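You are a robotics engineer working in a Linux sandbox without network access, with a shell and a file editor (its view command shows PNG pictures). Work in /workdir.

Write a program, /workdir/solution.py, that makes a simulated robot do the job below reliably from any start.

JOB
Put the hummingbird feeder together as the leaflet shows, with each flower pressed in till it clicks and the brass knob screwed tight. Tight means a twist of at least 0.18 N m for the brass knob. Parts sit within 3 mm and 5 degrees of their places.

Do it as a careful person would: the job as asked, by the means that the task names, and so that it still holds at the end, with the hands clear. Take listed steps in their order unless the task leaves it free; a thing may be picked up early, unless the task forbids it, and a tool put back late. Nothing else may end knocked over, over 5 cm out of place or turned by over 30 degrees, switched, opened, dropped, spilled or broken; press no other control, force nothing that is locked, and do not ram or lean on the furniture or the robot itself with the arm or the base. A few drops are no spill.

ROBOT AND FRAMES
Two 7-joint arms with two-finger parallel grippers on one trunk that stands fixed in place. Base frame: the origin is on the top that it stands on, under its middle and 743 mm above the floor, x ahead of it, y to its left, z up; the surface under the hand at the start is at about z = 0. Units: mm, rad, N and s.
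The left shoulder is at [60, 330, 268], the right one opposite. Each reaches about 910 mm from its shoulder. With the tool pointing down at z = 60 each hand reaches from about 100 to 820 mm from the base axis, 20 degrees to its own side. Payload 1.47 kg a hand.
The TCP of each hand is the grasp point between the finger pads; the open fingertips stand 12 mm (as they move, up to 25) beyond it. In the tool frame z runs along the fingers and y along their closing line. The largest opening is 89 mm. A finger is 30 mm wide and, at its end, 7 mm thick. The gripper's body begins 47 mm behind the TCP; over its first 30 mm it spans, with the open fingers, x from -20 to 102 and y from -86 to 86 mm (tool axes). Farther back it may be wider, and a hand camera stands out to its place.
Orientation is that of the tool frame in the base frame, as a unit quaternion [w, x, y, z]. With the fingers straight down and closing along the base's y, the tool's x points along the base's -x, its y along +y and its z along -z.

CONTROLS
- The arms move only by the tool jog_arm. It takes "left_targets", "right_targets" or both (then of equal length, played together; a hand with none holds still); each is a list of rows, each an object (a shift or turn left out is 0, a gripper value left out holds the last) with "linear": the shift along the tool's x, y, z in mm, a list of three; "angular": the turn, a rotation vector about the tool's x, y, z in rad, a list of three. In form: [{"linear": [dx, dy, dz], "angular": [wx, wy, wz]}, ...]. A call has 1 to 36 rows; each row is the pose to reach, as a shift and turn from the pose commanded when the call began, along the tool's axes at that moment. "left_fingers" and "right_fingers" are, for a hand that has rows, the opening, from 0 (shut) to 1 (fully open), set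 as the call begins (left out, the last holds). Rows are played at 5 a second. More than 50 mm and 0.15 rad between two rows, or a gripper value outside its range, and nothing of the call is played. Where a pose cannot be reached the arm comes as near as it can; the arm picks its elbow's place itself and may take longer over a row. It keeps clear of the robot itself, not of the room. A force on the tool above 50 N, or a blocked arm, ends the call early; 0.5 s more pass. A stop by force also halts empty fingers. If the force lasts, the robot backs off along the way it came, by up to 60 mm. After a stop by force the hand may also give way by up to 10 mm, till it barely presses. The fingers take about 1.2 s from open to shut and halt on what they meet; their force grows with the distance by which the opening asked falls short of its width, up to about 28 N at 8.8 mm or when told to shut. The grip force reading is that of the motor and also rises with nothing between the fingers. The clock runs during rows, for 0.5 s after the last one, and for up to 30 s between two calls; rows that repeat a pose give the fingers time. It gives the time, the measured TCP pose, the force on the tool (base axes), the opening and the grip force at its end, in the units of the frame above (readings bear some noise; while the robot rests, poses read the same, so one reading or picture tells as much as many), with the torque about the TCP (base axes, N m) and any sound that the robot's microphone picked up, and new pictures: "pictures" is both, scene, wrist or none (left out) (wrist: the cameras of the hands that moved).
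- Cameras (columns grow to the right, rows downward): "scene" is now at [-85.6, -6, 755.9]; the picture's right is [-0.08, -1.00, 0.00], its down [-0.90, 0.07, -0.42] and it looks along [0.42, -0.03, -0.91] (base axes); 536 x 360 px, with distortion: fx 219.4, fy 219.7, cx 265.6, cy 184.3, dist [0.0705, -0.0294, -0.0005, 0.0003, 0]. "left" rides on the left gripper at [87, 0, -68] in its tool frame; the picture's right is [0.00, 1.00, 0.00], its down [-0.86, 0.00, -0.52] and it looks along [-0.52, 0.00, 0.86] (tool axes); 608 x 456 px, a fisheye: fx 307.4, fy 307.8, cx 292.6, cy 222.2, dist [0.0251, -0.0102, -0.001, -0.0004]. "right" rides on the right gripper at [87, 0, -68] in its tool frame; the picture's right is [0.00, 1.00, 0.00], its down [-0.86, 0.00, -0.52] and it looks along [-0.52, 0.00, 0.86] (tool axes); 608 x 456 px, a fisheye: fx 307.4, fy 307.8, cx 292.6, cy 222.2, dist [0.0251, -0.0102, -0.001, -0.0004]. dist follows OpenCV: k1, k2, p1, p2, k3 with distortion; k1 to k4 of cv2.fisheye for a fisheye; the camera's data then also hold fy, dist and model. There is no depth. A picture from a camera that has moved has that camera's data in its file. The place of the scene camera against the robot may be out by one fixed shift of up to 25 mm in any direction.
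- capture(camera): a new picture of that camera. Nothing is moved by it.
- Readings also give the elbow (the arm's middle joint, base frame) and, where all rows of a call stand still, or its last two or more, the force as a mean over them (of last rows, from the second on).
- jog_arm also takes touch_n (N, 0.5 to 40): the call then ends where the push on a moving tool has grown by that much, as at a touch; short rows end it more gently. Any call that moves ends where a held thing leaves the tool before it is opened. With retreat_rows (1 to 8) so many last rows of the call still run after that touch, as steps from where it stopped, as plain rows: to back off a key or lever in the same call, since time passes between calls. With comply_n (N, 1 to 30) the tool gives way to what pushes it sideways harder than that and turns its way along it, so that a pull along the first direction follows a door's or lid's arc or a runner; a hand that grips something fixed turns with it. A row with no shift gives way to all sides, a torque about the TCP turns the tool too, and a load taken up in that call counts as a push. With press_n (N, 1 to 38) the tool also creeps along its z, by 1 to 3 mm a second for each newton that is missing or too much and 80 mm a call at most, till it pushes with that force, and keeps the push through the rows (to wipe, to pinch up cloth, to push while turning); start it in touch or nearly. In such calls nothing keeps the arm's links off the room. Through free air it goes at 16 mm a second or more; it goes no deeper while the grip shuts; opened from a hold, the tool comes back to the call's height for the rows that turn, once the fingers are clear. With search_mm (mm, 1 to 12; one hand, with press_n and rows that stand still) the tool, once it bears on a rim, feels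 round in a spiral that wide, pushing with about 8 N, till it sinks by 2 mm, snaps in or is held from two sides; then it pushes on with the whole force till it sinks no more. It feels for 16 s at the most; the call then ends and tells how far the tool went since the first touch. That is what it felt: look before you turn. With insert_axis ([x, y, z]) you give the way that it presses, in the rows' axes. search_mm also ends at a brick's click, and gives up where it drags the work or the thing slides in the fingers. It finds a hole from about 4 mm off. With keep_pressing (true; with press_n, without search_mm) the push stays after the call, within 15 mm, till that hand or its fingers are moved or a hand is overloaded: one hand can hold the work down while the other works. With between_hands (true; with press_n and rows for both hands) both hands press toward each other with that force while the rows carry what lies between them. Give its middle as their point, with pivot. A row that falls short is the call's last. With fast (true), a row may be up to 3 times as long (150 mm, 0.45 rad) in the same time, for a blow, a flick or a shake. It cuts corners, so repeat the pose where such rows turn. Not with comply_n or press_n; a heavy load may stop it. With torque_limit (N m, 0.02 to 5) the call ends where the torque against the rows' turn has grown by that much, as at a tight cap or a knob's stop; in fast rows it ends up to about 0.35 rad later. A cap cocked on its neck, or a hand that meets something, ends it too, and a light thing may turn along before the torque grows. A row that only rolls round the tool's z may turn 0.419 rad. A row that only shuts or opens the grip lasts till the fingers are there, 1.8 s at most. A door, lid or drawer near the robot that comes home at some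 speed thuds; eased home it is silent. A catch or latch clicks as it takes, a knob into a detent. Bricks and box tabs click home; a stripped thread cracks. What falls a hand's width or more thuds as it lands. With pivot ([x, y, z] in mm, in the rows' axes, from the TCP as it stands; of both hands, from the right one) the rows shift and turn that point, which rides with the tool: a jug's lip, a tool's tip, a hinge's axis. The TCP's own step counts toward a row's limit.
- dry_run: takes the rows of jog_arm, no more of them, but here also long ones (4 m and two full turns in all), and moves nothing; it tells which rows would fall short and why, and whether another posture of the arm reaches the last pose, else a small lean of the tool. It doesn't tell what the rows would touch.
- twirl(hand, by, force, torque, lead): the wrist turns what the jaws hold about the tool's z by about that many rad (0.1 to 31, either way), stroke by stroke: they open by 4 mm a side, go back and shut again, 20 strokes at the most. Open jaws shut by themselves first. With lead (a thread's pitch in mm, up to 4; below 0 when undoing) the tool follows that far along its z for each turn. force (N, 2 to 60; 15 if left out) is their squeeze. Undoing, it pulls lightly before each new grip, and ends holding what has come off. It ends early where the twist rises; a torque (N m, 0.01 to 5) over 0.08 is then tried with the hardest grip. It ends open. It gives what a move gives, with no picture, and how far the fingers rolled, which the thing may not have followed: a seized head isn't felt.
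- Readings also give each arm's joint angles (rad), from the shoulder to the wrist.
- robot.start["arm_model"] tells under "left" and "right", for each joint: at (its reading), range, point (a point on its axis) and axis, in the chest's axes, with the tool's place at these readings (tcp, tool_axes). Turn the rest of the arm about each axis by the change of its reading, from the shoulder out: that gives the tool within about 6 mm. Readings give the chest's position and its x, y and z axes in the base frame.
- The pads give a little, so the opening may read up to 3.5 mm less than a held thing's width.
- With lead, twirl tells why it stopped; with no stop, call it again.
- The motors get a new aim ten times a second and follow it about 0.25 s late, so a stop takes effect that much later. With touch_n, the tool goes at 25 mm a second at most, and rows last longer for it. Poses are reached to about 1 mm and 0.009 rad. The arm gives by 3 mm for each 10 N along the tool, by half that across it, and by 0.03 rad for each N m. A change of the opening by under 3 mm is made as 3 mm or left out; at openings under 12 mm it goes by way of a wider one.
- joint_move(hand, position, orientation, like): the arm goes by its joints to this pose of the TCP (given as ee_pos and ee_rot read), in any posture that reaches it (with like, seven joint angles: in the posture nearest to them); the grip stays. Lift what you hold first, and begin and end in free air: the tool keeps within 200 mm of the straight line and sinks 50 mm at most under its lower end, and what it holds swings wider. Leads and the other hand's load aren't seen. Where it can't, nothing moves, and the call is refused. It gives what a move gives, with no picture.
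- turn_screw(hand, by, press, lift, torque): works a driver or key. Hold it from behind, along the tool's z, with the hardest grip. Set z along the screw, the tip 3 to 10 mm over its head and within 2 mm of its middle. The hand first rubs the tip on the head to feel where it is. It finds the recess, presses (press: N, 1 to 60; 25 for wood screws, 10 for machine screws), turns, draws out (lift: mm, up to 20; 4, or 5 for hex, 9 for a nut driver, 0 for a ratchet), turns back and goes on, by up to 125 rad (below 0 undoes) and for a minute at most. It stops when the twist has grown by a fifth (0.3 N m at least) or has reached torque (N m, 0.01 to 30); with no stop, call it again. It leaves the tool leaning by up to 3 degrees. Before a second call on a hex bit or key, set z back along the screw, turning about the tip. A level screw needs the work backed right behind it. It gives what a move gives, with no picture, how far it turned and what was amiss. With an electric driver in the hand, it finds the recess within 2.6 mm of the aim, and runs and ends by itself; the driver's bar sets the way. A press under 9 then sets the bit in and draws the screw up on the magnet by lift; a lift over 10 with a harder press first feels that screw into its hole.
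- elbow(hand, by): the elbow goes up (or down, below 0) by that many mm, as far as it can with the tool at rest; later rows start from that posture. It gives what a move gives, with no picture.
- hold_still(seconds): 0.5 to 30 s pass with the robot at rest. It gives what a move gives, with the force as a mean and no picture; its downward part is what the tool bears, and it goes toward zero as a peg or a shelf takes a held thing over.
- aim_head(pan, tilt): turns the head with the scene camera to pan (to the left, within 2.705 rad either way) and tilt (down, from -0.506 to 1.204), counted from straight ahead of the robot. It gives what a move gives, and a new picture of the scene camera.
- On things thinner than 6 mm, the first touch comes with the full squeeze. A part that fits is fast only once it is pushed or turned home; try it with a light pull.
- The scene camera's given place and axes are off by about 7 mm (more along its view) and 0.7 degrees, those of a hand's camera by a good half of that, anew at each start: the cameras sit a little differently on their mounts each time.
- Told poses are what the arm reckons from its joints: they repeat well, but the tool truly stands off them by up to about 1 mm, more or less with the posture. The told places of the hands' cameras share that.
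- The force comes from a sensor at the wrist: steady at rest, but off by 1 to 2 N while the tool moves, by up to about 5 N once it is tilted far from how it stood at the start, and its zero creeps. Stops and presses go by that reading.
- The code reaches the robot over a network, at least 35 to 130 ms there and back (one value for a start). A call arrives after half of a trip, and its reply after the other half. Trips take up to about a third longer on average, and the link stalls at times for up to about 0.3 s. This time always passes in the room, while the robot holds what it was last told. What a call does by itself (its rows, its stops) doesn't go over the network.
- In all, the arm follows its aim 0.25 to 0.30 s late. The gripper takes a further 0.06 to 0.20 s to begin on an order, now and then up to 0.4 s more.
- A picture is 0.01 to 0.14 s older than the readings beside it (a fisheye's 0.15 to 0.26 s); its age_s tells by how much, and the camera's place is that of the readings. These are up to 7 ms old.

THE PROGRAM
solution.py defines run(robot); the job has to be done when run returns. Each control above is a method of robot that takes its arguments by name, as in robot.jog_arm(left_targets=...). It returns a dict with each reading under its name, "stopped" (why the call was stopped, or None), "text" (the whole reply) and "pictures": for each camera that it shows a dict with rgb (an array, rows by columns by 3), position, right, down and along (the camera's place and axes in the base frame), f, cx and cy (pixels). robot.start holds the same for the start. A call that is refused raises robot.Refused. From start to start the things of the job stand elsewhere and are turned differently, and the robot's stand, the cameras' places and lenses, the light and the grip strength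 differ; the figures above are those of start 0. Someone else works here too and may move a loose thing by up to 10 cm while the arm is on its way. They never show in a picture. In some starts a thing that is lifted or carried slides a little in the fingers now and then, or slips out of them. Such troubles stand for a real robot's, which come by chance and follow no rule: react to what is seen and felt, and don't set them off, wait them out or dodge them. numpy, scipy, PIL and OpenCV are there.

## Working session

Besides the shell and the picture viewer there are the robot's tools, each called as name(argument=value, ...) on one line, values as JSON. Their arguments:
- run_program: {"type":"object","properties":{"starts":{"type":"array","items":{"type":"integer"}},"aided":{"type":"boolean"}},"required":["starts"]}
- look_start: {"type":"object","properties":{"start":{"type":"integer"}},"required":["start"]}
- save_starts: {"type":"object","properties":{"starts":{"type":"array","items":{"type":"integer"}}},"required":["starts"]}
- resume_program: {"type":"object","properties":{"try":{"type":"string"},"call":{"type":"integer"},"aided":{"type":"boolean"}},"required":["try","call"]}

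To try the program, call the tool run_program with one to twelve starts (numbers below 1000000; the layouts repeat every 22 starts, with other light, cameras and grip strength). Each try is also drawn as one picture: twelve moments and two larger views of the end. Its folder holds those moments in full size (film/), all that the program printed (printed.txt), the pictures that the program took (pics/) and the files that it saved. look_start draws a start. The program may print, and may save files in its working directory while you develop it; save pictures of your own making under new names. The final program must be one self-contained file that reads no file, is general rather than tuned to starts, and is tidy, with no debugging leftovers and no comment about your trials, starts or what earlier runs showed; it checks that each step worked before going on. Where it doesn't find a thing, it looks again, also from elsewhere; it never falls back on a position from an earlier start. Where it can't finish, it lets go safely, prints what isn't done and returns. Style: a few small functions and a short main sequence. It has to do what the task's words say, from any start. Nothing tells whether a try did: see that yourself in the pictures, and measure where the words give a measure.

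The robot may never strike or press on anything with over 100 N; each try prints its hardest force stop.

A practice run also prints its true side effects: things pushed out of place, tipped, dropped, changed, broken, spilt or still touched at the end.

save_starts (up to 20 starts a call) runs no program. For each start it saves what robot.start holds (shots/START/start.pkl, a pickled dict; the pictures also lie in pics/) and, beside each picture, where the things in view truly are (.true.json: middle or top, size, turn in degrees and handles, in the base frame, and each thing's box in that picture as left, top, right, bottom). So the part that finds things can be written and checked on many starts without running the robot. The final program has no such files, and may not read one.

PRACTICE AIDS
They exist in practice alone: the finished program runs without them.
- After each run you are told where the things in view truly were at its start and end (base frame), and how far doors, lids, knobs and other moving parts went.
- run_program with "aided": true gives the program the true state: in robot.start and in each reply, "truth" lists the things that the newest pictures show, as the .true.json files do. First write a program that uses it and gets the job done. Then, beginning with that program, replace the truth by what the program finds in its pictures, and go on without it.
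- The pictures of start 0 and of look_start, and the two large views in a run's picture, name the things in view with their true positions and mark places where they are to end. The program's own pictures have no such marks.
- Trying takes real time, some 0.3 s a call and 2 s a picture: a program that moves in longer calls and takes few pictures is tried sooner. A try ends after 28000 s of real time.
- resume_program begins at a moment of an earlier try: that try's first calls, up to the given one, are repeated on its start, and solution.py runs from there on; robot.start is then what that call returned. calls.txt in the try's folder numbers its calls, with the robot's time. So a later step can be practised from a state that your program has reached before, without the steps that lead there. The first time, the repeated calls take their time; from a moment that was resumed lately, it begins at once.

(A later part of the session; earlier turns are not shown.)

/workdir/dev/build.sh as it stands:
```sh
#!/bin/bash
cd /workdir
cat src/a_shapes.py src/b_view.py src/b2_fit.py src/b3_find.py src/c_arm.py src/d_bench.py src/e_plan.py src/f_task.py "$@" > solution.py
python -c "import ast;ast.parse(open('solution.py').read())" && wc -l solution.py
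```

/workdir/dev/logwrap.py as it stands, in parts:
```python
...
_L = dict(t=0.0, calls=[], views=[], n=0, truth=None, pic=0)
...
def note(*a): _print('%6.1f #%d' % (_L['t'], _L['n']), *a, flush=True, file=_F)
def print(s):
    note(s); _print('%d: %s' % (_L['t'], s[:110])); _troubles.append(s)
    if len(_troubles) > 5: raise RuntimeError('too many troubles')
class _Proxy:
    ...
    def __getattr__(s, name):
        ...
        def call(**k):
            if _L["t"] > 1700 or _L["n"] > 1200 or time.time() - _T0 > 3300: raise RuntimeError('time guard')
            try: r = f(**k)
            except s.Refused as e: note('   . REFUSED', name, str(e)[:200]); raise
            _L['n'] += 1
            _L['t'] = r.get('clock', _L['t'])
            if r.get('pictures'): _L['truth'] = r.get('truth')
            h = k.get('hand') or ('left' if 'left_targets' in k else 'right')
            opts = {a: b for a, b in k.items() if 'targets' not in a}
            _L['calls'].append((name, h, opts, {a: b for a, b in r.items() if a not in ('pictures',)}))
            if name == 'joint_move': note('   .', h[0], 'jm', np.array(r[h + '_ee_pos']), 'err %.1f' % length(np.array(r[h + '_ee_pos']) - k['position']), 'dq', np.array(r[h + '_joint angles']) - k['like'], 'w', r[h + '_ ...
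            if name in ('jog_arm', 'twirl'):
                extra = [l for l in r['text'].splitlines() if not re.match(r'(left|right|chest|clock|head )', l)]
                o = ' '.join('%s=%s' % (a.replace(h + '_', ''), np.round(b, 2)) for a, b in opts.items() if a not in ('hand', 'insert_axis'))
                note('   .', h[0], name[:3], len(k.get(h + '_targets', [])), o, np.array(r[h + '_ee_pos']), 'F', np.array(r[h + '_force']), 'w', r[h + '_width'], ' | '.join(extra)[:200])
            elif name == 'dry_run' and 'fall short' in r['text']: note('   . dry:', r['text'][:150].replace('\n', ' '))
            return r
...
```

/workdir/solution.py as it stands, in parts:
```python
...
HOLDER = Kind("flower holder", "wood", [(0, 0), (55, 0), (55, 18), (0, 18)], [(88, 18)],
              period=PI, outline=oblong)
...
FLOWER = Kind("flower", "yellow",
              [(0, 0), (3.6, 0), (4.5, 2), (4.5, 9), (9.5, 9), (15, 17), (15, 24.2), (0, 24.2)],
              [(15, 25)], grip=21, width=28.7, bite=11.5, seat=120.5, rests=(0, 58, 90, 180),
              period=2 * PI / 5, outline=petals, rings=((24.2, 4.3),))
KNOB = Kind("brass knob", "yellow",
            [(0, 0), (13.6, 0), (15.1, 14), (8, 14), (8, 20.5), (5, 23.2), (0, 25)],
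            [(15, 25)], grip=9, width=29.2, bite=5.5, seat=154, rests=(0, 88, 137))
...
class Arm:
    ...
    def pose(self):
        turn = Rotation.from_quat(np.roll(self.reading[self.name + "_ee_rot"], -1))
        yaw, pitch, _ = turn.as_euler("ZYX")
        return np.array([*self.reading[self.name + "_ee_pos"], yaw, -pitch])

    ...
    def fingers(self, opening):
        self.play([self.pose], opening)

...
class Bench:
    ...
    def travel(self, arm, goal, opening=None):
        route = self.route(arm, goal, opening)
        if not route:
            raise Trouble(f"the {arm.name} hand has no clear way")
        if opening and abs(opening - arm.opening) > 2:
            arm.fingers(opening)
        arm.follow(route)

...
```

```bash
cd /workdir && pkill -f t_surveys; awk 'length>110' solution.py | head; cat > dev/droptest.py <<'EOF'


# ======== development only: let go of small parts on purpose, to practise the recovery
_count = dict(take=0, seat=0, knob=0)
def _drop(arm, why):
    note('TEST DROP', why); _print('%d: test drop %s' % (_L['t'], why))
    arm.fingers(arm.opening + 14); arm.robot.hold_still(seconds=1); arm.fingers(0)
_take2, _seat2 = take, find_seat
def take(bench, thing, grip):
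    _take2(bench, thing, grip)
    if thing.kind is FLOWER:
        _count['take'] += 1
        holder = [t for t in bench.loose if t.kind is HOLDER]
        if _count['take'] == 3 and holder:
            arm = grip.arm; goal = arm.pose; goal[:2] = holder[0].pose[:2] + (4, 6); goal[2] = 100
            bench.travel(arm, goal)
            _drop(arm, 'flower over holder')
def find_seat(bench, arm, goal):
    r = _seat2(bench, arm, goal)
    if arm.grip.kind is FLOWER:
        _count['seat'] += 1
        if _count['seat'] in (1, 5): _drop(arm, 'flower over cover')
    elif arm.grip.kind is KNOB:
        _count['knob'] += 1
        if _count['knob'] == 1: _drop(arm, 'knob over cover')
    return r
EOF
sed -e 's/len(_troubles) > 5/len(_troubles) > 11/; s/_L\["t"\] > 1700 or _L\["n"\] > 1200 or time.time() - _T0 > 3300/_L["t"] > 2600 or _L["n"] > 1800 or time.time() - _T0 > 3000/' dev/logwrap.py > dev/logwrap2.py; grep -n "2600\|> 11" dev/logwrap2.py; grep -h "real" runs/020_*/printed.txt | head -12; ls runs | tail -5; cat dev/lg; cat dev/t_drop.py | head -40
```

```text
11:    if len(_troubles) > 11: raise RuntimeError('too many troubles')
17:            if _L["t"] > 2600 or _L["n"] > 1800 or time.time() - _T0 > 3000: raise RuntimeError('time guard')
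real 2034 s
real 1964 s
real 1753 s
real 2507 s
real 1881 s
real 3153 s
real 2247 s
real 1946 s
real 1758 s
real 2290 s
real 2475 s
real 2170 s
021_start236
021_start238
021_start239
022_start223
023_start223
#!/bin/bash
# lg RUN START FROM TO
f=/workdir/runs/$(printf %03d $1)_start$2; [ -f $f/dev.txt ] && f=$f/dev.txt || f=$f/printed.txt
sed -n "$3,$4p" $f | sed -E 's/the commanded pose.*//; s/stopped in row ([0-9]+) \((left|right) hand\): /STOP\1 /; s/the force on the tool changed by as much as was asked;/touch/; s/the (left|right) tool went since the first touch/went/; s/ \|? ?stops so far: [0-9]+//; s/it sank and bears again, or is held from two sides;/sank/; s/ +/ /g; s/\[ /[/g; s/ \]/]/g; s/jog //; s/ \. / /' | cut -c1-${W:-190}
exec(open('/workdir/dev/t_plan.py').read().split("if __name__")[0])
out=[]
for s in map(int,sys.argv[2:]):
    rng=np.random.default_rng(s);b=bench_of(s)
    if not b.feeder or not b.leaflet: continue
    b.loose=[t for t in b.loose if t.kind not in (MOAT,BASIN,COVER)]
    for k in (MOAT,BASIN,COVER): b.feeder.append(Thing(k,np.array([*b.seats(k)[0],0,0,0])))
    F=sorted((t for t in b.loose if t.kind is FLOWER),key=lambda t:apart(t.pose,b.top.pose))
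    for f in F:
        b.loose.remove(f)
        for n in range(3):
            for _ in range(100):
                p=f.pose[:2]+rng.uniform(0,.7)*(b.top.pose[:2]-f.pose[:2])+rng.normal(0,60,2)
                if p[0]>20 and min(S(np.array([[*p,5.]]))[0] for S in b.solids()+[post(a.shoulder,66,0,300) for a in b.arms])>16:break
            tl=np.radians(rng.choice([58,58,180]))
            t=Thing(FLOWER,np.array([*p,FLOWER.rest_height(tl),rng.uniform(0,6.28)*(tl<3),tl,0]));b.loose.append(t)
            t0=time.time();P=plan_for(b,t) if b.walls(t.pose)>80 else None;b.loose.remove(t)
            q=np.array([[*p,5.]])
            d=dict(s=s,pose=t.pose,res='none' if not P else 'rough' if P[0].rough else 'relay' if P[2] else 'direct',feeder=apart(p,b.top.pose),leaf=b.leaflet.solid(q)[0],mast=min(S(q)[0] for S in MAST),sh=min(apart(p,a.shoulder) for a in b.arms),wall=b.walls(t.pose),near=min(S(q)[0] for x in b.loose for S in x.solids),t=time.time()-t0)
            out.append(d)
        b.feeder.append(Thing(FLOWER,np.append(b.seats(FLOWER)[0],(0,0,0))))
    pickle.dump(out,open('/tmp/drop%s.pkl'%sys.argv[1],'wb'))
```

```bash
cd /workdir && sed -i 's/_T0 > 3000/_T0 > 3200/' dev/logwrap2.py && dev/build.sh dev/logwrap2.py dev/droptest.py && cp -r src dev/src_024
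```

```text
1558 solution.py
```

run_program(starts=[0,3,7,9,16,18], aided=true)

```text
start 0: the program ran to its end; ended at 1127 s after 713 calls; force stops 0; side effects: none; picture: runs/024_start0/film.png
truly, at the start (base frame, mm): feeder foot middle [149.0, -95.0, 84.0], turned 5.0 degrees; ant moat middle [453.0, 131.0, 17.0], turned 56.0 degrees; nectar basin middle [251.0, 106.0, 17.0], turned 166.0 degrees; feeder cover middle [258.0, -325.0, 17.0], turned -30.0 degrees; feeder flower middle [439.0, 361.0, 13.0], turned 46.0 degrees; feeder flower middle [101.0, 227.0, 13.0], turned -128.0 degrees; feeder flower middle [222.0, 400.0, 13.0], turned 61.0 degrees; feeder flower middle [360.0, 366.0, 13.0], turned -69.0 degrees; feeder flower middle [351.0, -106.0, 13.0], turned -28.0 degrees; feeder flower middle [453.0, 262.0, 13.0], turned 42.0 degrees; brass knob middle [270.0, -538.0, 13.0], turned 104.0 degrees; leaflet middle [523.0, -231.0, 133.0], turned -88.0 degrees; flower holder middle [270.0, 265.0, 9.0], turned -90.0 degrees
truly, at the end (base frame, mm): feeder foot middle [150.0, -95.0, 84.0], turned 5.0 degrees; ant moat middle [149.0, -95.0, 75.0], turned 17.0 degrees; nectar basin middle [149.0, -95.0, 109.0], turned 148.0 degrees; feeder cover middle [149.0, -95.0, 137.0], turned 33.0 degrees; feeder flower middle [191.0, -67.0, 134.0], turned -80.0 degrees; feeder flower middle [146.0, -45.0, 134.0], turned -159.0 degrees; feeder flower middle [105.0, -72.0, 134.0], turned -24.0 degrees; feeder flower middle [-25.0, 291.0, 13.0], turned 66.0 degrees; feeder flower middle [152.0, -145.0, 134.0], turned 63.0 degrees; feeder flower middle [194.0, -117.0, 134.0], turned 27.0 degrees; brass knob middle [270.0, -538.0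, 13.0], turned 104.0 degrees; flower holder middle [270.0, 265.0, 9.0], turned -90.0 degrees; leaflet middle [523.0, -231.0, 133.0], turned -88.0 degrees
248: test drop flower over cover
253: A step failed: the flower slipped out of the fingers.
416: test drop flower over holder
421: A step failed: the flower slipped out of the fingers.
611: test drop flower over cover
615: A step failed: the flower slipped out of the fingers.
814: A step failed: no way to take the flower was found.
903: A step failed: the flower is not where it was.
986: A step failed: no flower was found.
1117: A step failed: the fingers did not get down to the flower.
1120: A step failed: the left hand has no clear way.
1123: A step failed: the left hand has no clear way.
1126: A step failed: the left hand has no clear way.
1126: A step failed: the left hand has no clear way.
1126: A step failed: the left hand has no clear way.
mpt(next_step, bench, robot)
    ~~~~~~~^^^^^^^^^^^^^^^^^^^^^^^^^
  File "solution.py", line 1450, in attempt
    print(f"A step failed: {trouble}.")
    ~~~~~^^^^^^^^^^^^^^^^^^^^^^^^^^^^^^
  File "solution.py", line 1472, in print
    if len(_troubles) > 11: raise RuntimeError('too many troubles')
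                            ^^^^^^^^^^^^^^^^^^^^^^^^^^^^^^^^^^^^^^^
RuntimeError: too many troubles

real 2292 s

start 3: the program ran to its end; ended at 1656 s after 1081 calls; force stops 0; side effects: none; picture: runs/024_start3/film.png
truly, at the start (base frame, mm): feeder foot middle [201.0, -184.0, 84.0], turned 171.0 degrees; ant moat middle [348.0, -195.0, 17.0], turned -138.0 degrees; nectar basin middle [285.0, 26.0, 17.0], turned -85.0 degrees; feeder cover middle [350.0, -392.0, 17.0], turned 84.0 degrees; feeder flower middle [457.0, 132.0, 13.0], turned -3.0 degrees; feeder flower middle [309.0, 320.0, 13.0], turned 117.0 degrees; feeder flower middle [111.0, 187.0, 13.0], turned 100.0 degrees; feeder flower middle [571.0, 173.0, 13.0], turned -175.0 degrees; feeder flower middle [143.0, 52.0, 13.0], turned -60.0 degrees; feeder flower middle [482.0, 21.0, 13.0], turned 110.0 degrees; brass knob middle [150.0, -481.0, 13.0], turned -29.0 degrees; leaflet middle [617.0, -111.0, 133.0], turned -89.0 degrees; flower holder middle [320.0, 215.0, 9.0], turned -90.0 degrees
truly, at the end (base frame, mm): feeder foot middle [201.0, -184.0, 84.0], turned 171.0 degrees; nectar basin middle [201.0, -184.0, 109.0], turned -124.0 degrees; feeder cover middle [201.0, -183.0, 137.0], turned 126.0 degrees; feeder flower middle [151.0, -189.0, 134.0], turned -120.0 degrees; feeder flower middle [172.0, -143.0, 135.0], turned 51.0 degrees; feeder flower middle [221.0, -138.0, 135.0], turned 97.0 degrees; feeder flower middle [230.0, -224.0, 133.0], turned 130.0 degrees; feeder flower middle [251.0, -178.0, 133.0], turned -169.0 degrees; feeder flower middle [181.0, -229.0, 133.0], turned 97.0 degrees; brass knob middle [223.0, -232.0, 157.0], turned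 77.0 degrees; flower holder middle [320.0, 215.0, 9.0], turned -90.0 degrees
243: test drop flower over cover
247: A step failed: the flower slipped out of the fingers.
389: A step failed: the flower is not where it was.
498: test drop flower over holder
502: A step failed: the flower slipped out of the fingers.
675: test drop flower over cover
679: A step failed: the flower slipped out of the fingers.
761: A step failed: the flower does not stand in its port.
1073: A step failed: the flower did not go into its seat.
1328: test drop knob over cover
1333: A step failed: the brass knob slipped out of the fingers.
1405: A step failed: the brass knob is not where it was.
1475: A step failed: no brass knob was found.
1563: A step failed: no brass knob was found.
1656: Not done: brass knob
Traceback (most recent call last):
  File "solution.py", line 1530, in run
    r = p.capture(camera='scene')
  File "solution.py", line 1478, in call
    if _L["t"] > 2600 or _L["n"] > 1800 or time.time() - _T0 > 3200: raise RuntimeError('time guard')
                                                                     ^^^^^^^^^^^^^^^^^^^^^^^^^^^^^^^^
RuntimeError: time guard

real 3201 s

start 7: the program ran to its end; ended at 1502 s after 931 calls; force stops 0; side effects: none; picture: runs/024_start7/film.png
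truly, at the start (base frame, mm): feeder foot middle [350.0, -251.0, 84.0], turned 83.0 degrees; ant moat middle [522.0, 127.0, 17.0], turned 111.0 degrees; nectar basin middle [132.0, -110.0, 17.0], turned -89.0 degrees; feeder cover middle [241.0, -458.0, 17.0], turned -89.0 degrees; feeder flower middle [301.0, -24.0, 13.0], turned -172.0 degrees; feeder flower middle [390.0, -111.0, 13.0], turned 144.0 degrees; feeder flower middle [497.0, -30.0, 13.0], turned 105.0 degrees; feeder flower middle [388.0, -17.0, 13.0], turned 87.0 degrees; feeder flower middle [181.0, 76.0, 13.0], turned -168.0 degrees; feeder flower middle [446.0, 104.0, 13.0], turned -62.0 degrees; brass knob middle [292.0, -652.0, 13.0], turned -24.0 degrees; leaflet middle [628.0, -286.0, 133.0], turned -87.0 degrees; flower holder middle [320.0, 115.0, 9.0], turned -90.0 degrees
truly, at the end (base frame, mm): feeder foot middle [350.0, -251.0, 84.0], turned 83.0 degrees; nectar basin middle [350.0, -251.0, 109.0], turned -147.0 degrees; feeder cover middle [350.0, -251.0, 137.0], turned -42.0 degrees; feeder flower middle [328.0, 117.0, 31.0], turned -171.0 degrees; feeder flower middle [361.0, -202.0, 134.0], turned 123.0 degrees; feeder flower middle [313.0, -217.0, 134.0], turned 51.0 degrees; feeder flower middle [398.0, -236.0, 134.0], turned 45.0 degrees; feeder flower middle [303.0, -266.0, 134.0], turned 92.0 degrees; feeder flower middle [340.0, -300.0, 134.0], turned -14.0 degrees; brass knob middle [292.0, -652.0, 13.0], turned -24.0 degrees; flower holder middle [320.0, 115.0, 9.0], turned -90.0 degrees; leaflet middle [628.0, -286.0, 133.0], turned -87.0 degrees
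280: test drop flower over cover
285: A step failed: the flower slipped out of the fingers.
458: test drop flower over holder
463: A step failed: the flower slipped out of the fingers.
660: A step failed: the flower slipped out of the fingers.
769: A step failed: the flower slipped out of the fingers.
934: A step failed: the flower slipped out of the fingers.
1159: test drop flower over cover
1164: A step failed: the flower slipped out of the fingers.
rientation=turn.tolist(), like=like.tolist()))
                                    ^^^^^^^^^^^^^^^^^^^^^^^^^^^^^^^^^^^^^^^^^^^^^^
  File "solution.py", line 1478, in call
    if _L["t"] > 2600 or _L["n"] > 1800 or time.time() - _T0 > 3200: raise RuntimeError('time guard')
                                                                     ^^^^^^^^^^^^^^^^^^^^^^^^^^^^^^^^
RuntimeError: time guard

real 3201 s

start 9: the program ran to its end; ended at 1582 s after 1015 calls; force stops 0; side effects: none; picture: runs/024_start9/film.png
truly, at the start (base frame, mm): feeder foot middle [307.0, -252.0, 84.0], turned 174.0 degrees; ant moat middle [448.0, -304.0, 17.0], turned -111.0 degrees; nectar basin middle [286.0, -60.0, 17.0], turned -93.0 degrees; feeder cover middle [323.0, -458.0, 17.0], turned 91.0 degrees; feeder flower middle [546.0, 99.0, 13.0], turned -59.0 degrees; feeder flower middle [57.0, 99.0, 13.0], turned -68.0 degrees; feeder flower middle [128.0, 168.0, 13.0], turned -158.0 degrees; feeder flower middle [426.0, -81.0, 13.0], turned 83.0 degrees; feeder flower middle [309.0, 284.0, 13.0], turned 110.0 degrees; feeder flower middle [108.0, -220.0, 13.0], turned 48.0 degrees; brass knob middle [263.0, -679.0, 13.0], turned 20.0 degrees; leaflet middle [612.0, -327.0, 133.0], turned -93.0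 degrees; flower holder middle [320.0, 115.0, 9.0], turned -90.0 degrees
truly, at the end (base frame, mm): feeder foot middle [307.0, -251.0, 84.0], turned 174.0 degrees; nectar basin middle [306.0, -251.0, 109.0], turned -145.0 degrees; feeder cover middle [307.0, -251.0, 137.0], turned 129.0 degrees; feeder flower middle [289.0, -298.0, 134.0], turned -58.0 degrees; feeder flower middle [338.0, -290.0, 134.0], turned -132.0 degrees; feeder flower middle [275.0, -212.0, 134.0], turned -149.0 degrees; feeder flower middle [356.0, -243.0, 134.0], turned 53.0 degrees; feeder flower middle [324.0, -204.0, 134.0], turned 78.0 degrees; feeder flower middle [257.0, -259.0, 134.0], turned -30.0 degrees; brass knob middle [309.0, -283.0, 144.0], turned 78.0 degrees; leaflet middle [612.0, -327.0, 133.0], turned -93.0 degrees; flower holder middle [320.0, 115.0, 9.0], turned -90.0 degrees
249: test drop flower over cover
253: A step failed: the flower slipped out of the fingers.
372: A step failed: the flower does not stand in its port.
470: A step failed: the flower is not where it was.
586: test drop flower over holder
590: A step failed: the flower slipped out of the fingers.
798: test drop flower over cover
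804: A step failed: the flower slipped out of the fingers.
1208: test drop knob over cover
1212: A step failed: the brass knob slipped out of the fingers.
1437: A step failed: the brass knob is not home.
1497: A step failed: no brass knob was found.
1568: A step failed: no brass knob was found.
ution.py", line 783, in follow
    self.note(self.robot.hold_still(seconds=0.5))
              ~~~~~~~~~~~~~~~~~~~~~^^^^^^^^^^^^^
  File "solution.py", line 1478, in call
    if _L["t"] > 2600 or _L["n"] > 1800 or time.time() - _T0 > 3200: raise RuntimeError('time guard')
                                                                     ^^^^^^^^^^^^^^^^^^^^^^^^^^^^^^^^
RuntimeError: time guard

real 3215 s

start 16: the program ran to its end; ended at 1654 s after 1035 calls; force stops 0; side effects: none; picture: runs/024_start16/film.png
truly, at the start (base frame, mm): feeder foot middle [198.0, -164.0, 84.0], turned 178.0 degrees; ant moat middle [88.0, 42.0, 17.0], turned -93.0 degrees; nectar basin middle [388.0, -153.0, 17.0], turned -64.0 degrees; feeder cover middle [290.0, -401.0, 17.0], turned -102.0 degrees; feeder flower middle [226.0, -13.0, 13.0], turned 119.0 degrees; feeder flower middle [462.0, 324.0, 13.0], turned -173.0 degrees; feeder flower middle [268.0, 85.0, 13.0], turned -149.0 degrees; feeder flower middle [365.0, 312.0, 13.0], turned -85.0 degrees; feeder flower middle [449.0, 198.0, 13.0], turned 30.0 degrees; feeder flower middle [455.0, 74.0, 13.0], turned 156.0 degrees; brass knob middle [345.0, -575.0, 13.0], turned -19.0 degrees; leaflet middle [621.0, -263.0, 133.0], turned -85.0 degrees; flower holder middle [320.0, 215.0, 9.0], turned -90.0 degrees
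truly, at the end (base frame, mm): feeder foot middle [198.0, -164.0, 84.0], turned 178.0 degrees; nectar basin middle [199.0, -164.0, 109.0], turned -43.0 degrees; feeder cover middle [198.0, -164.0, 137.0], turned -36.0 degrees; feeder flower middle [158.0, -135.0, 134.0], turned 172.0 degrees; feeder flower middle [244.0, -144.0, 134.0], turned -180.0 degrees; feeder flower middle [203.0, -115.0, 134.0], turned -172.0 degrees; feeder flower middle [153.0, -185.0, 134.0], turned 138.0 degrees; feeder flower middle [213.0, -207.0, 140.0], turned 46.0 degrees; feeder flower middle [239.0, -194.0, 134.0], turned 178.0 degrees; brass knob middle [345.0, -575.0, 13.0], turned -19.0 degrees; flower holder middle [320.0, 212.0, 9.0], turned -90.0 degrees
272: test drop flower over cover
277: A step failed: the flower slipped out of the fingers.
402: A step failed: the flower does not stand in its port.
520: test drop flower over holder
525: A step failed: the flower slipped out of the fingers.
734: test drop flower over cover
738: A step failed: the flower slipped out of the fingers.
847: A step failed: the fingers did not get down to the flower.
1003: A step failed: the fingers did not get down to the flower.
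1104: A step failed: the fingers did not get down to the flower.
1210: A step failed: the fingers did not get down to the flower.
1531: A step failed: the flower does not stand in its port.
1594: A step failed: no flower was found.
ution.py", line 783, in follow
    self.note(self.robot.hold_still(seconds=0.5))
              ~~~~~~~~~~~~~~~~~~~~~^^^^^^^^^^^^^
  File "solution.py", line 1478, in call
    if _L["t"] > 2600 or _L["n"] > 1800 or time.time() - _T0 > 3200: raise RuntimeError('time guard')
                                                                     ^^^^^^^^^^^^^^^^^^^^^^^^^^^^^^^^
RuntimeError: time guard

real 3201 s

start 18: the program ran to its end; ended at 1565 s after 991 calls; force stops 0; side effects: none; picture: runs/024_start18/film.png
truly, at the start (base frame, mm): feeder foot middle [410.0, -137.0, 84.0], turned 18.0 degrees; ant moat middle [411.0, -361.0, 17.0], turned 112.0 degrees; nectar basin middle [165.0, -120.0, 17.0], turned -142.0 degrees; feeder cover middle [232.0, -393.0, 17.0], turned -84.0 degrees; feeder flower middle [220.0, 18.0, 13.0], turned 113.0 degrees; feeder flower middle [420.0, 13.0, 13.0], turned 107.0 degrees; feeder flower middle [335.0, 63.0, 13.0], turned 30.0 degrees; feeder flower middle [112.0, 215.0, 13.0], turned -115.0 degrees; feeder flower middle [564.0, 272.0, 13.0], turned -173.0 degrees; feeder flower middle [359.0, 5.0, 13.0], turned -171.0 degrees; brass knob middle [369.0, -433.0, 13.0], turned -157.0 degrees; flower holder middle [320.0, 215.0, 9.0], turned -90.0 degrees; leaflet middle [636.0, -111.0, 133.0], turned -93.0 degrees
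truly, at the end (base frame, mm): feeder foot middle [408.0, -138.0, 84.0], turned 18.0 degrees; nectar basin middle [408.0, -137.0, 109.0], turned -171.0 degrees; feeder cover middle [408.0, -137.0, 137.0], turned -33.0 degrees; feeder flower middle [366.0, -110.0, 134.0], turned 112.0 degrees; feeder flower middle [450.0, -165.0, 134.0], turned 92.0 degrees; feeder flower middle [453.0, -115.0, 134.0], turned 8.0 degrees; feeder flower middle [411.0, -87.0, 134.0], turned -110.0 degrees; feeder flower middle [405.0, -187.0, 134.0], turned 122.0 degrees; feeder flower middle [363.0, -159.0, 134.0], turned -163.0 degrees; brass knob middle [395.0, -112.0, 147.0], turned 16.0 degrees; leaflet middle [636.0, -111.0, 133.0], turned -93.0 degrees; flower holder middle [320.0, 215.0, 9.0], turned -90.0 degrees
105: A step failed: the ant moat slipped out of the fingers.
352: test drop flower over cover
357: A step failed: the flower slipped out of the fingers.
505: test drop flower over holder
510: A step failed: the flower slipped out of the fingers.
714: test drop flower over cover
718: A step failed: the flower slipped out of the fingers.
1035: test drop knob over cover
1040: A step failed: the brass knob slipped out of the fingers.
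1170: A step failed: the brass knob did not go into its seat.
1407: A step failed: the brass knob is not home.
1462: A step failed: no brass knob was found.
1522: A step failed: no brass knob was found.
ution.py", line 783, in follow
    self.note(self.robot.hold_still(seconds=0.5))
              ~~~~~~~~~~~~~~~~~~~~~^^^^^^^^^^^^^
  File "solution.py", line 1478, in call
    if _L["t"] > 2600 or _L["n"] > 1800 or time.time() - _T0 > 3200: raise RuntimeError('time guard')
                                                                     ^^^^^^^^^^^^^^^^^^^^^^^^^^^^^^^^
RuntimeError: time guard

real 3200 s
```

```bash
cd /workdir && cp dev/final_021.py solution.py && for s in 9; do grep -n "TEST DROP\|A step\|PLAN\|TOOK\|INSTALLED\|SURVEY" runs/024_start$s/dev.txt | sed -E 's/ +/ /g' | cut -c1-200; done; cat dev/tr; cat dev/slips.py; ls dev
```

```text
54: 59.1 #53 SURVEY Leaflet(foot=array([ 519.3 , -321.73, 0. ]), facing=np.float64(3.102576653589793)) [array([-7.44, 0.04, 5.44, 0. , -0. , -0. ]), array([ 2.13, -1.15, -7.17, 0. , 0. , -0. ])]
55: 59.1 #55 PLAN ant moat [ 450.47 -303.55 30. -0.1 0. 0.02] right [391.36 0.07 48.24 0.38 0. ] off [ 0. 0. 18.24] -> [259.92 0.3 106.24 0. 0. ] 
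66: 104.6 #66 TOOK ant moat off [ 0.1 0. 18.5]
85: 130.9 #80 INSTALLED ant moat
86: 130.9 #82 PLAN basin [287.99 -59.04 25. -0.18 0. 0.21] right [354.12 0.87 39.25 0. 0. ] off [ 0. 0. 14.25] -> [260.34 0.31 131.25 0. 0. ] 
98: 148.9 #94 TOOK basin off [-0.68 0. 14.3 ]
118: 175.4 #109 INSTALLED basin
119: 175.4 #111 PLAN cover [ 325.26 -457.85 24. 0.29 0. -0.13] right [294.47 -0.45 38.03 0. 0. ] off [ 0. 0. 14.03] -> [260.82 0.31 158.03 0. 0. ] 
131: 193.3 #123 TOOK cover off [ 0.05 0. 14. ]
148: 217.6 #136 INSTALLED cover
149: 217.6 #138 PLAN flower [ 110. -220.07 21. -0.19 0. 0.73] right [120.38 1.14 38.58 0. -0.45] off [ 8. 0. 15.66] -> [309.39 0.3 159.08 0. -0.45] 
164: 240.7 #152 TOOK flower off [ 7.33 0. 15.67]
172: 249.2 #159 TEST DROP flower over cover
175: 253.8 #162 A step failed: the flower slipped out of the fingers.
222: 313.6 #214 SURVEY Leaflet(foot=array([ 518.48, -321.93, 0. ]), facing=np.float64(3.1032166535897927)) [array([-7.44, 0.04, 5.44, 0. , -0. , -0. ]), array([ 2.13, -1.15, -7.17, 0. , 0. , -0. ])]
223: 313.6 #216 PLAN flower [ 322.33 -314.9 141.5 0.24 0. 0.67] right [262.85 0.06 157.99 0. -0.25] off [ 4. 0. 15.99] -> [311.23 0.3 157.99 0. -0.25] 
233: 359.5 #225 TOOK flower off [ 3.3 0. 16.08]
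244: 372.9 #235 A step failed: the flower does not stand in its port.
291: 432.3 #287 SURVEY Leaflet(foot=array([ 518.83, -321.65, 0. ]), facing=np.float64(3.095952653589793)) [array([-7.44, 0.04, 5.44, 0. , -0. , -0. ]), array([ 2.13, -1.15, -7.17, 0. , 0. , -0. ])]
292: 432.3 #289 PLAN flower [ 362.08 -241.81 143.84 1.09 1.01 0.18] right [321.57 0.31 159.6 0.78 -0.45] off [-2. 0. 18.47] -> [301.24 0.29 158.19 0. 0.56] 
303: 470.7 #297 A step failed: the flower is not where it was.
347: 530.2 #346 SURVEY Leaflet(foot=array([ 519.3 , -321.73, 0. ]), facing=np.float64(3.102576653589793)) [array([-7.44, 0.04, 5.44, 0. , -0. , -0. ]), array([ 2.13, -1.15, -7.17, 0. , 0. , -0. ])]
348: 530.2 #348 PLAN flower [ 361.69 -244.78 143.84 1.31 1.01 -0.13] right [318.64 0.3 158.21 -2.13 0.25] off [ 6. 0. 16.36] -> [316.21 0.29 157.48 0. -0.76] 
356: 563.9 #359 PLAN flower [ 364.11 -236.43 141.5 -0.04 0. 0.01] right [318.26 0.3 157.99 0. -0.25] off [ 4. 0. 15.99] -> [309.33 0.29 157.99 0. -0.25] 
367: 581.3 #369 TOOK flower off [ 3.44 0. 16.05]
370: 586.5 #372 TEST DROP flower over holder
373: 590.3 #375 A step failed: the flower slipped out of the fingers.
420: 651.2 #429 SURVEY Leaflet(foot=array([ 518.02, -323.38, 0. ]), facing=np.float64(3.093232653589793)) [array([-7.44, 0.04, 5.44, 0. , -0. , -0. ]), array([ 2.13, -1.15, -7.17, 0. , 0. , -0. ])]
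421: 651.2 #431 PLAN flower [427.08 -79.75 21. -0.13 0. 0.01] right [444.27 0.6 34.55 0. 0. ] off [ 0. 0. 13.55] -> [310.67 0.3 155.05 0. 0. ] 
432: 697.2 #441 TOOK flower off [ 0.15 0. 13.8 ]
451: 722.5 #459 INSTALLED flower
452: 722.5 #461 PLAN flower [547.27 98.63 21. 0.07 0. -0.14] right [648.97 0.72 34.55 0. 0. ] off [ 0. 0. 13.55] -> [235.54 0.13 155.05 0.75 0. ] 
464: 740.8 #472 TOOK flower off [-0.86 0. 14.3 ]
485: 767.4 #492 INSTALLED flower
488: 771.8 #497 PLAN flower [58.26 99.71 21. 0.23 0. 0.75] left [230.3 -1.58 34.55 0.62 0. ] off [ 0. 0. 13.55] -> [584.63 -1.2 155.05 0.5 0. ] 
499: 788.5 #507 TOOK flower off [-0.66 0. 13.8 ]
508: 798.5 #515 TEST DROP flower over cover
511: 804.0 #518 A step failed: the flower slipped out of the fingers.
545: 853.6 #562 SURVEY Leaflet(foot=array([ 518.86, -322.72, 0. ]), facing=np.float64(3.095536653589793)) [array([-7.44, 0.04, 5.44, 0. , -0. , -0. ]), array([ 2.13, -1.15, -7.17, 0. , 0. , -0. ])]
548: 886.9 #567 PLAN flower [129.36 168.31 21. -0.38 0. 1.07] left [176.02 -1.17 37.49 0. -0.25] off [ 4. 0. 15.99] -> [586.02 -1.2 157.99 0.25 -0.25] 
559: 904.1 #577 TOOK flower off [ 3.36 0. 15.76]
580: 930.6 #597 INSTALLED flower
584: 937.1 #603 PLAN flower [310.16 285.13 21. 0.01 0. 0.35] right [664.05 1.18 34.55 0. 0. ] off [ 0. 0. 13.55] -> [291.55 0.45 155.05 0.25 0. ] 
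597: 956.6 #615 TOOK flower off [-0.18 0. 14.9 ]
617: 982.5 #634 INSTALLED flower
619: 986.7 #638 PLAN flower [428.26 -29.18 3.2 0.05 3.14 -0.18] left [516.92 -0.77 29.19 0. -0.25] off [ 4. 0. 25.8] -> [486.37 -0.93 23.96 0. 1.08] RELAY
630:1004.2 #648 TOOK flower off [ 3.4 0. 26.17]
650:1032.7 #671 PLAN flower [365. -80. 14.84 -0.93 1.01 0. ] right [394.03 0.66 29.21 1.55 0.25] off [ 6. 0. 16.36] -> [290.79 0.14 157.48 -0.24 -0.76] 
662:1045.0 #684 PLAN flower [353.5 -71.03 14.84 5.26 1.01 0.73] right [389.8 0.7 29.21 1.42 0.25] off [ 6. 0. 16.36] -> [290.79 0.14 157.48 -0.24 -0.76] 
677:1076.6 #700 TOOK flower off [ 6.38 0. 16.46]
699:1103.9 #721 INSTALLED flower
701:1106.8 #725 PLAN flower [347.24 134.55 32.84 0.89 1.01 0.72] right [555.93 1.01 48.6 -0.13 -0.45] off [-2. 0. 18.47] -> [203.09 0.36 158.19 -0.78 0.56] 
717:1132.9 #742 TOOK flower off [-2.15 0. 19.21]
741:1179.6 #765 INSTALLED flower
742:1179.6 #767 PLAN brass knob [ 265.4 -680.76 9. 0.18 0. -0.16] right [406.47 -1.04 28.54 0. 0. ] off [ 0. 0. 19.54] -> [260.51 0.31 182.54 0. 0. ] 
756:1198.9 #780 TOOK brass knob off [ 0.23 0. 19.3 ]
764:1208.2 #787 TEST DROP knob over cover
767:1212.9 #790 A step failed: the brass knob slipped out of the fingers.
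797:1269.0 #839 SURVEY Leaflet(foot=array([ 519.3 , -321.73, 0. ]), facing=np.float64(3.102576653589793)) [array([-7.44, 0.04, 5.44, 0. , -0. , -0. ]), array([ 2.13, -1.15, -7.17, 0. , 0. , -0. ])]
798:1269.0 #841 PLAN brass knob [ 339.73 -330.39 138. -0.06 0. 0.07] right [279.73 -0. 157.54 -1.5 0. ] off [ 0. 0. 19.54] -> [260.01 0.3 182.54 0. 0. ] 
812:1293.9 #852 TOOK brass knob off [-0.06 0. 19. ]
876:1437.9 #914 A step failed: the brass knob is not home.
912:1497.5 #967 SURVEY Leaflet(foot=array([ 518.02, -323.38, 0. ]), facing=np.float64(3.093232653589793)) [array([-7.44, 0.04, 5.44, 0. , -0. , -0. ]), array([ 2.13, -1.15, -7.17, 0. , 0. , -0. ])]
913:1497.5 #967 A step failed: no brass knob was found.
941:1568.5 #1014 SURVEY Leaflet(foot=array([ 519.3 , -321.73, 0. ]), facing=np.float64(3.102576653589793)) [array([-7.44, 0.04, 5.44, 0. , -0. , -0. ]), array([ 2.13, -1.15, -7.17, 0. , 0. , -0. ])]
942:1568.5 #1014 A step failed: no brass knob was found.
#!/bin/bash
# tr RUN START PATTERN NTH BEFORE [AFTER]
f=/workdir/runs/$(printf %03d $1)_start$2/dev.txt
n=$(grep -n "A step failed.*$3" $f | sed -n "$4p" | cut -d: -f1)
echo "== $2"; /workdir/dev/lg $1 $2 $((n-$5)) $((n+${6:-0})) | sed -E 's/ F \[-?0\.?[0-9]? -?0\.?[0-9]? -?[01]\.?[0-9]?\]//; s/^ ?[0-9.]+ #/#/'
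import re,glob,sys,numpy as np
for run in sys.argv[1:]:
  for f in sorted(glob.glob('/workdir/runs/%03d_*/dev.txt'%int(run))):
    X=open(f).read().splitlines();n=0;o=[]
    for i,x in enumerate(X):
        if 'fingers=0.0 ' in x and ' jog 1 ' in x:t0=float(x.split()[0]);p0=re.search(r'\[([^\]]*)\]',x)[1];n+=1;seat=0
        if 'SEAT' in x:seat=1
        if 'slipped' in x:
            p=re.search(r'\[([^\]]*)\]',X[i-1])[1];p=np.array(p.split(),float);q=np.array(p0.split(),float)
            o.append('#%d %s %.1fs d%d z%d%s'%(n,x.split('the ')[1].split(' slip')[0],float(x.split()[0])-t0,np.linalg.norm((p-q)[:2]),p[2],' SEAT'*seat))
    if o:print(f[15:25].replace('_start','/'),n,'; '.join(o))
allplans
ba.pkl
base0.py
base1.py
build.sh
calib.py
cam.py
data.py
drop_sum.py
droptest.py
ed.py
env.py
errs.py
final_021.py
gather.py
jj.py
kin.py
lg
logwrap.py
logwrap2.py
margins.py
margins2.py
meas.py
moved.py
names.py
old_gatherer.py
posture.py
rest_sum.py
s_flower.py
s_rest.py
shape.py
sheet.py
slips.py
src_013
src_014
src_016
src_018
src_019
src_020
src_021
src_024
st.py
t_brass.py
t_close.py
t_col.py
t_drop.py
t_foot.py
t_held.py
t_hops.py
t_plan.py
t_rest.py
t_route.py
t_survey.py
t_surveys.py
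tr
truth.py
tx.py
x_joint.py
```

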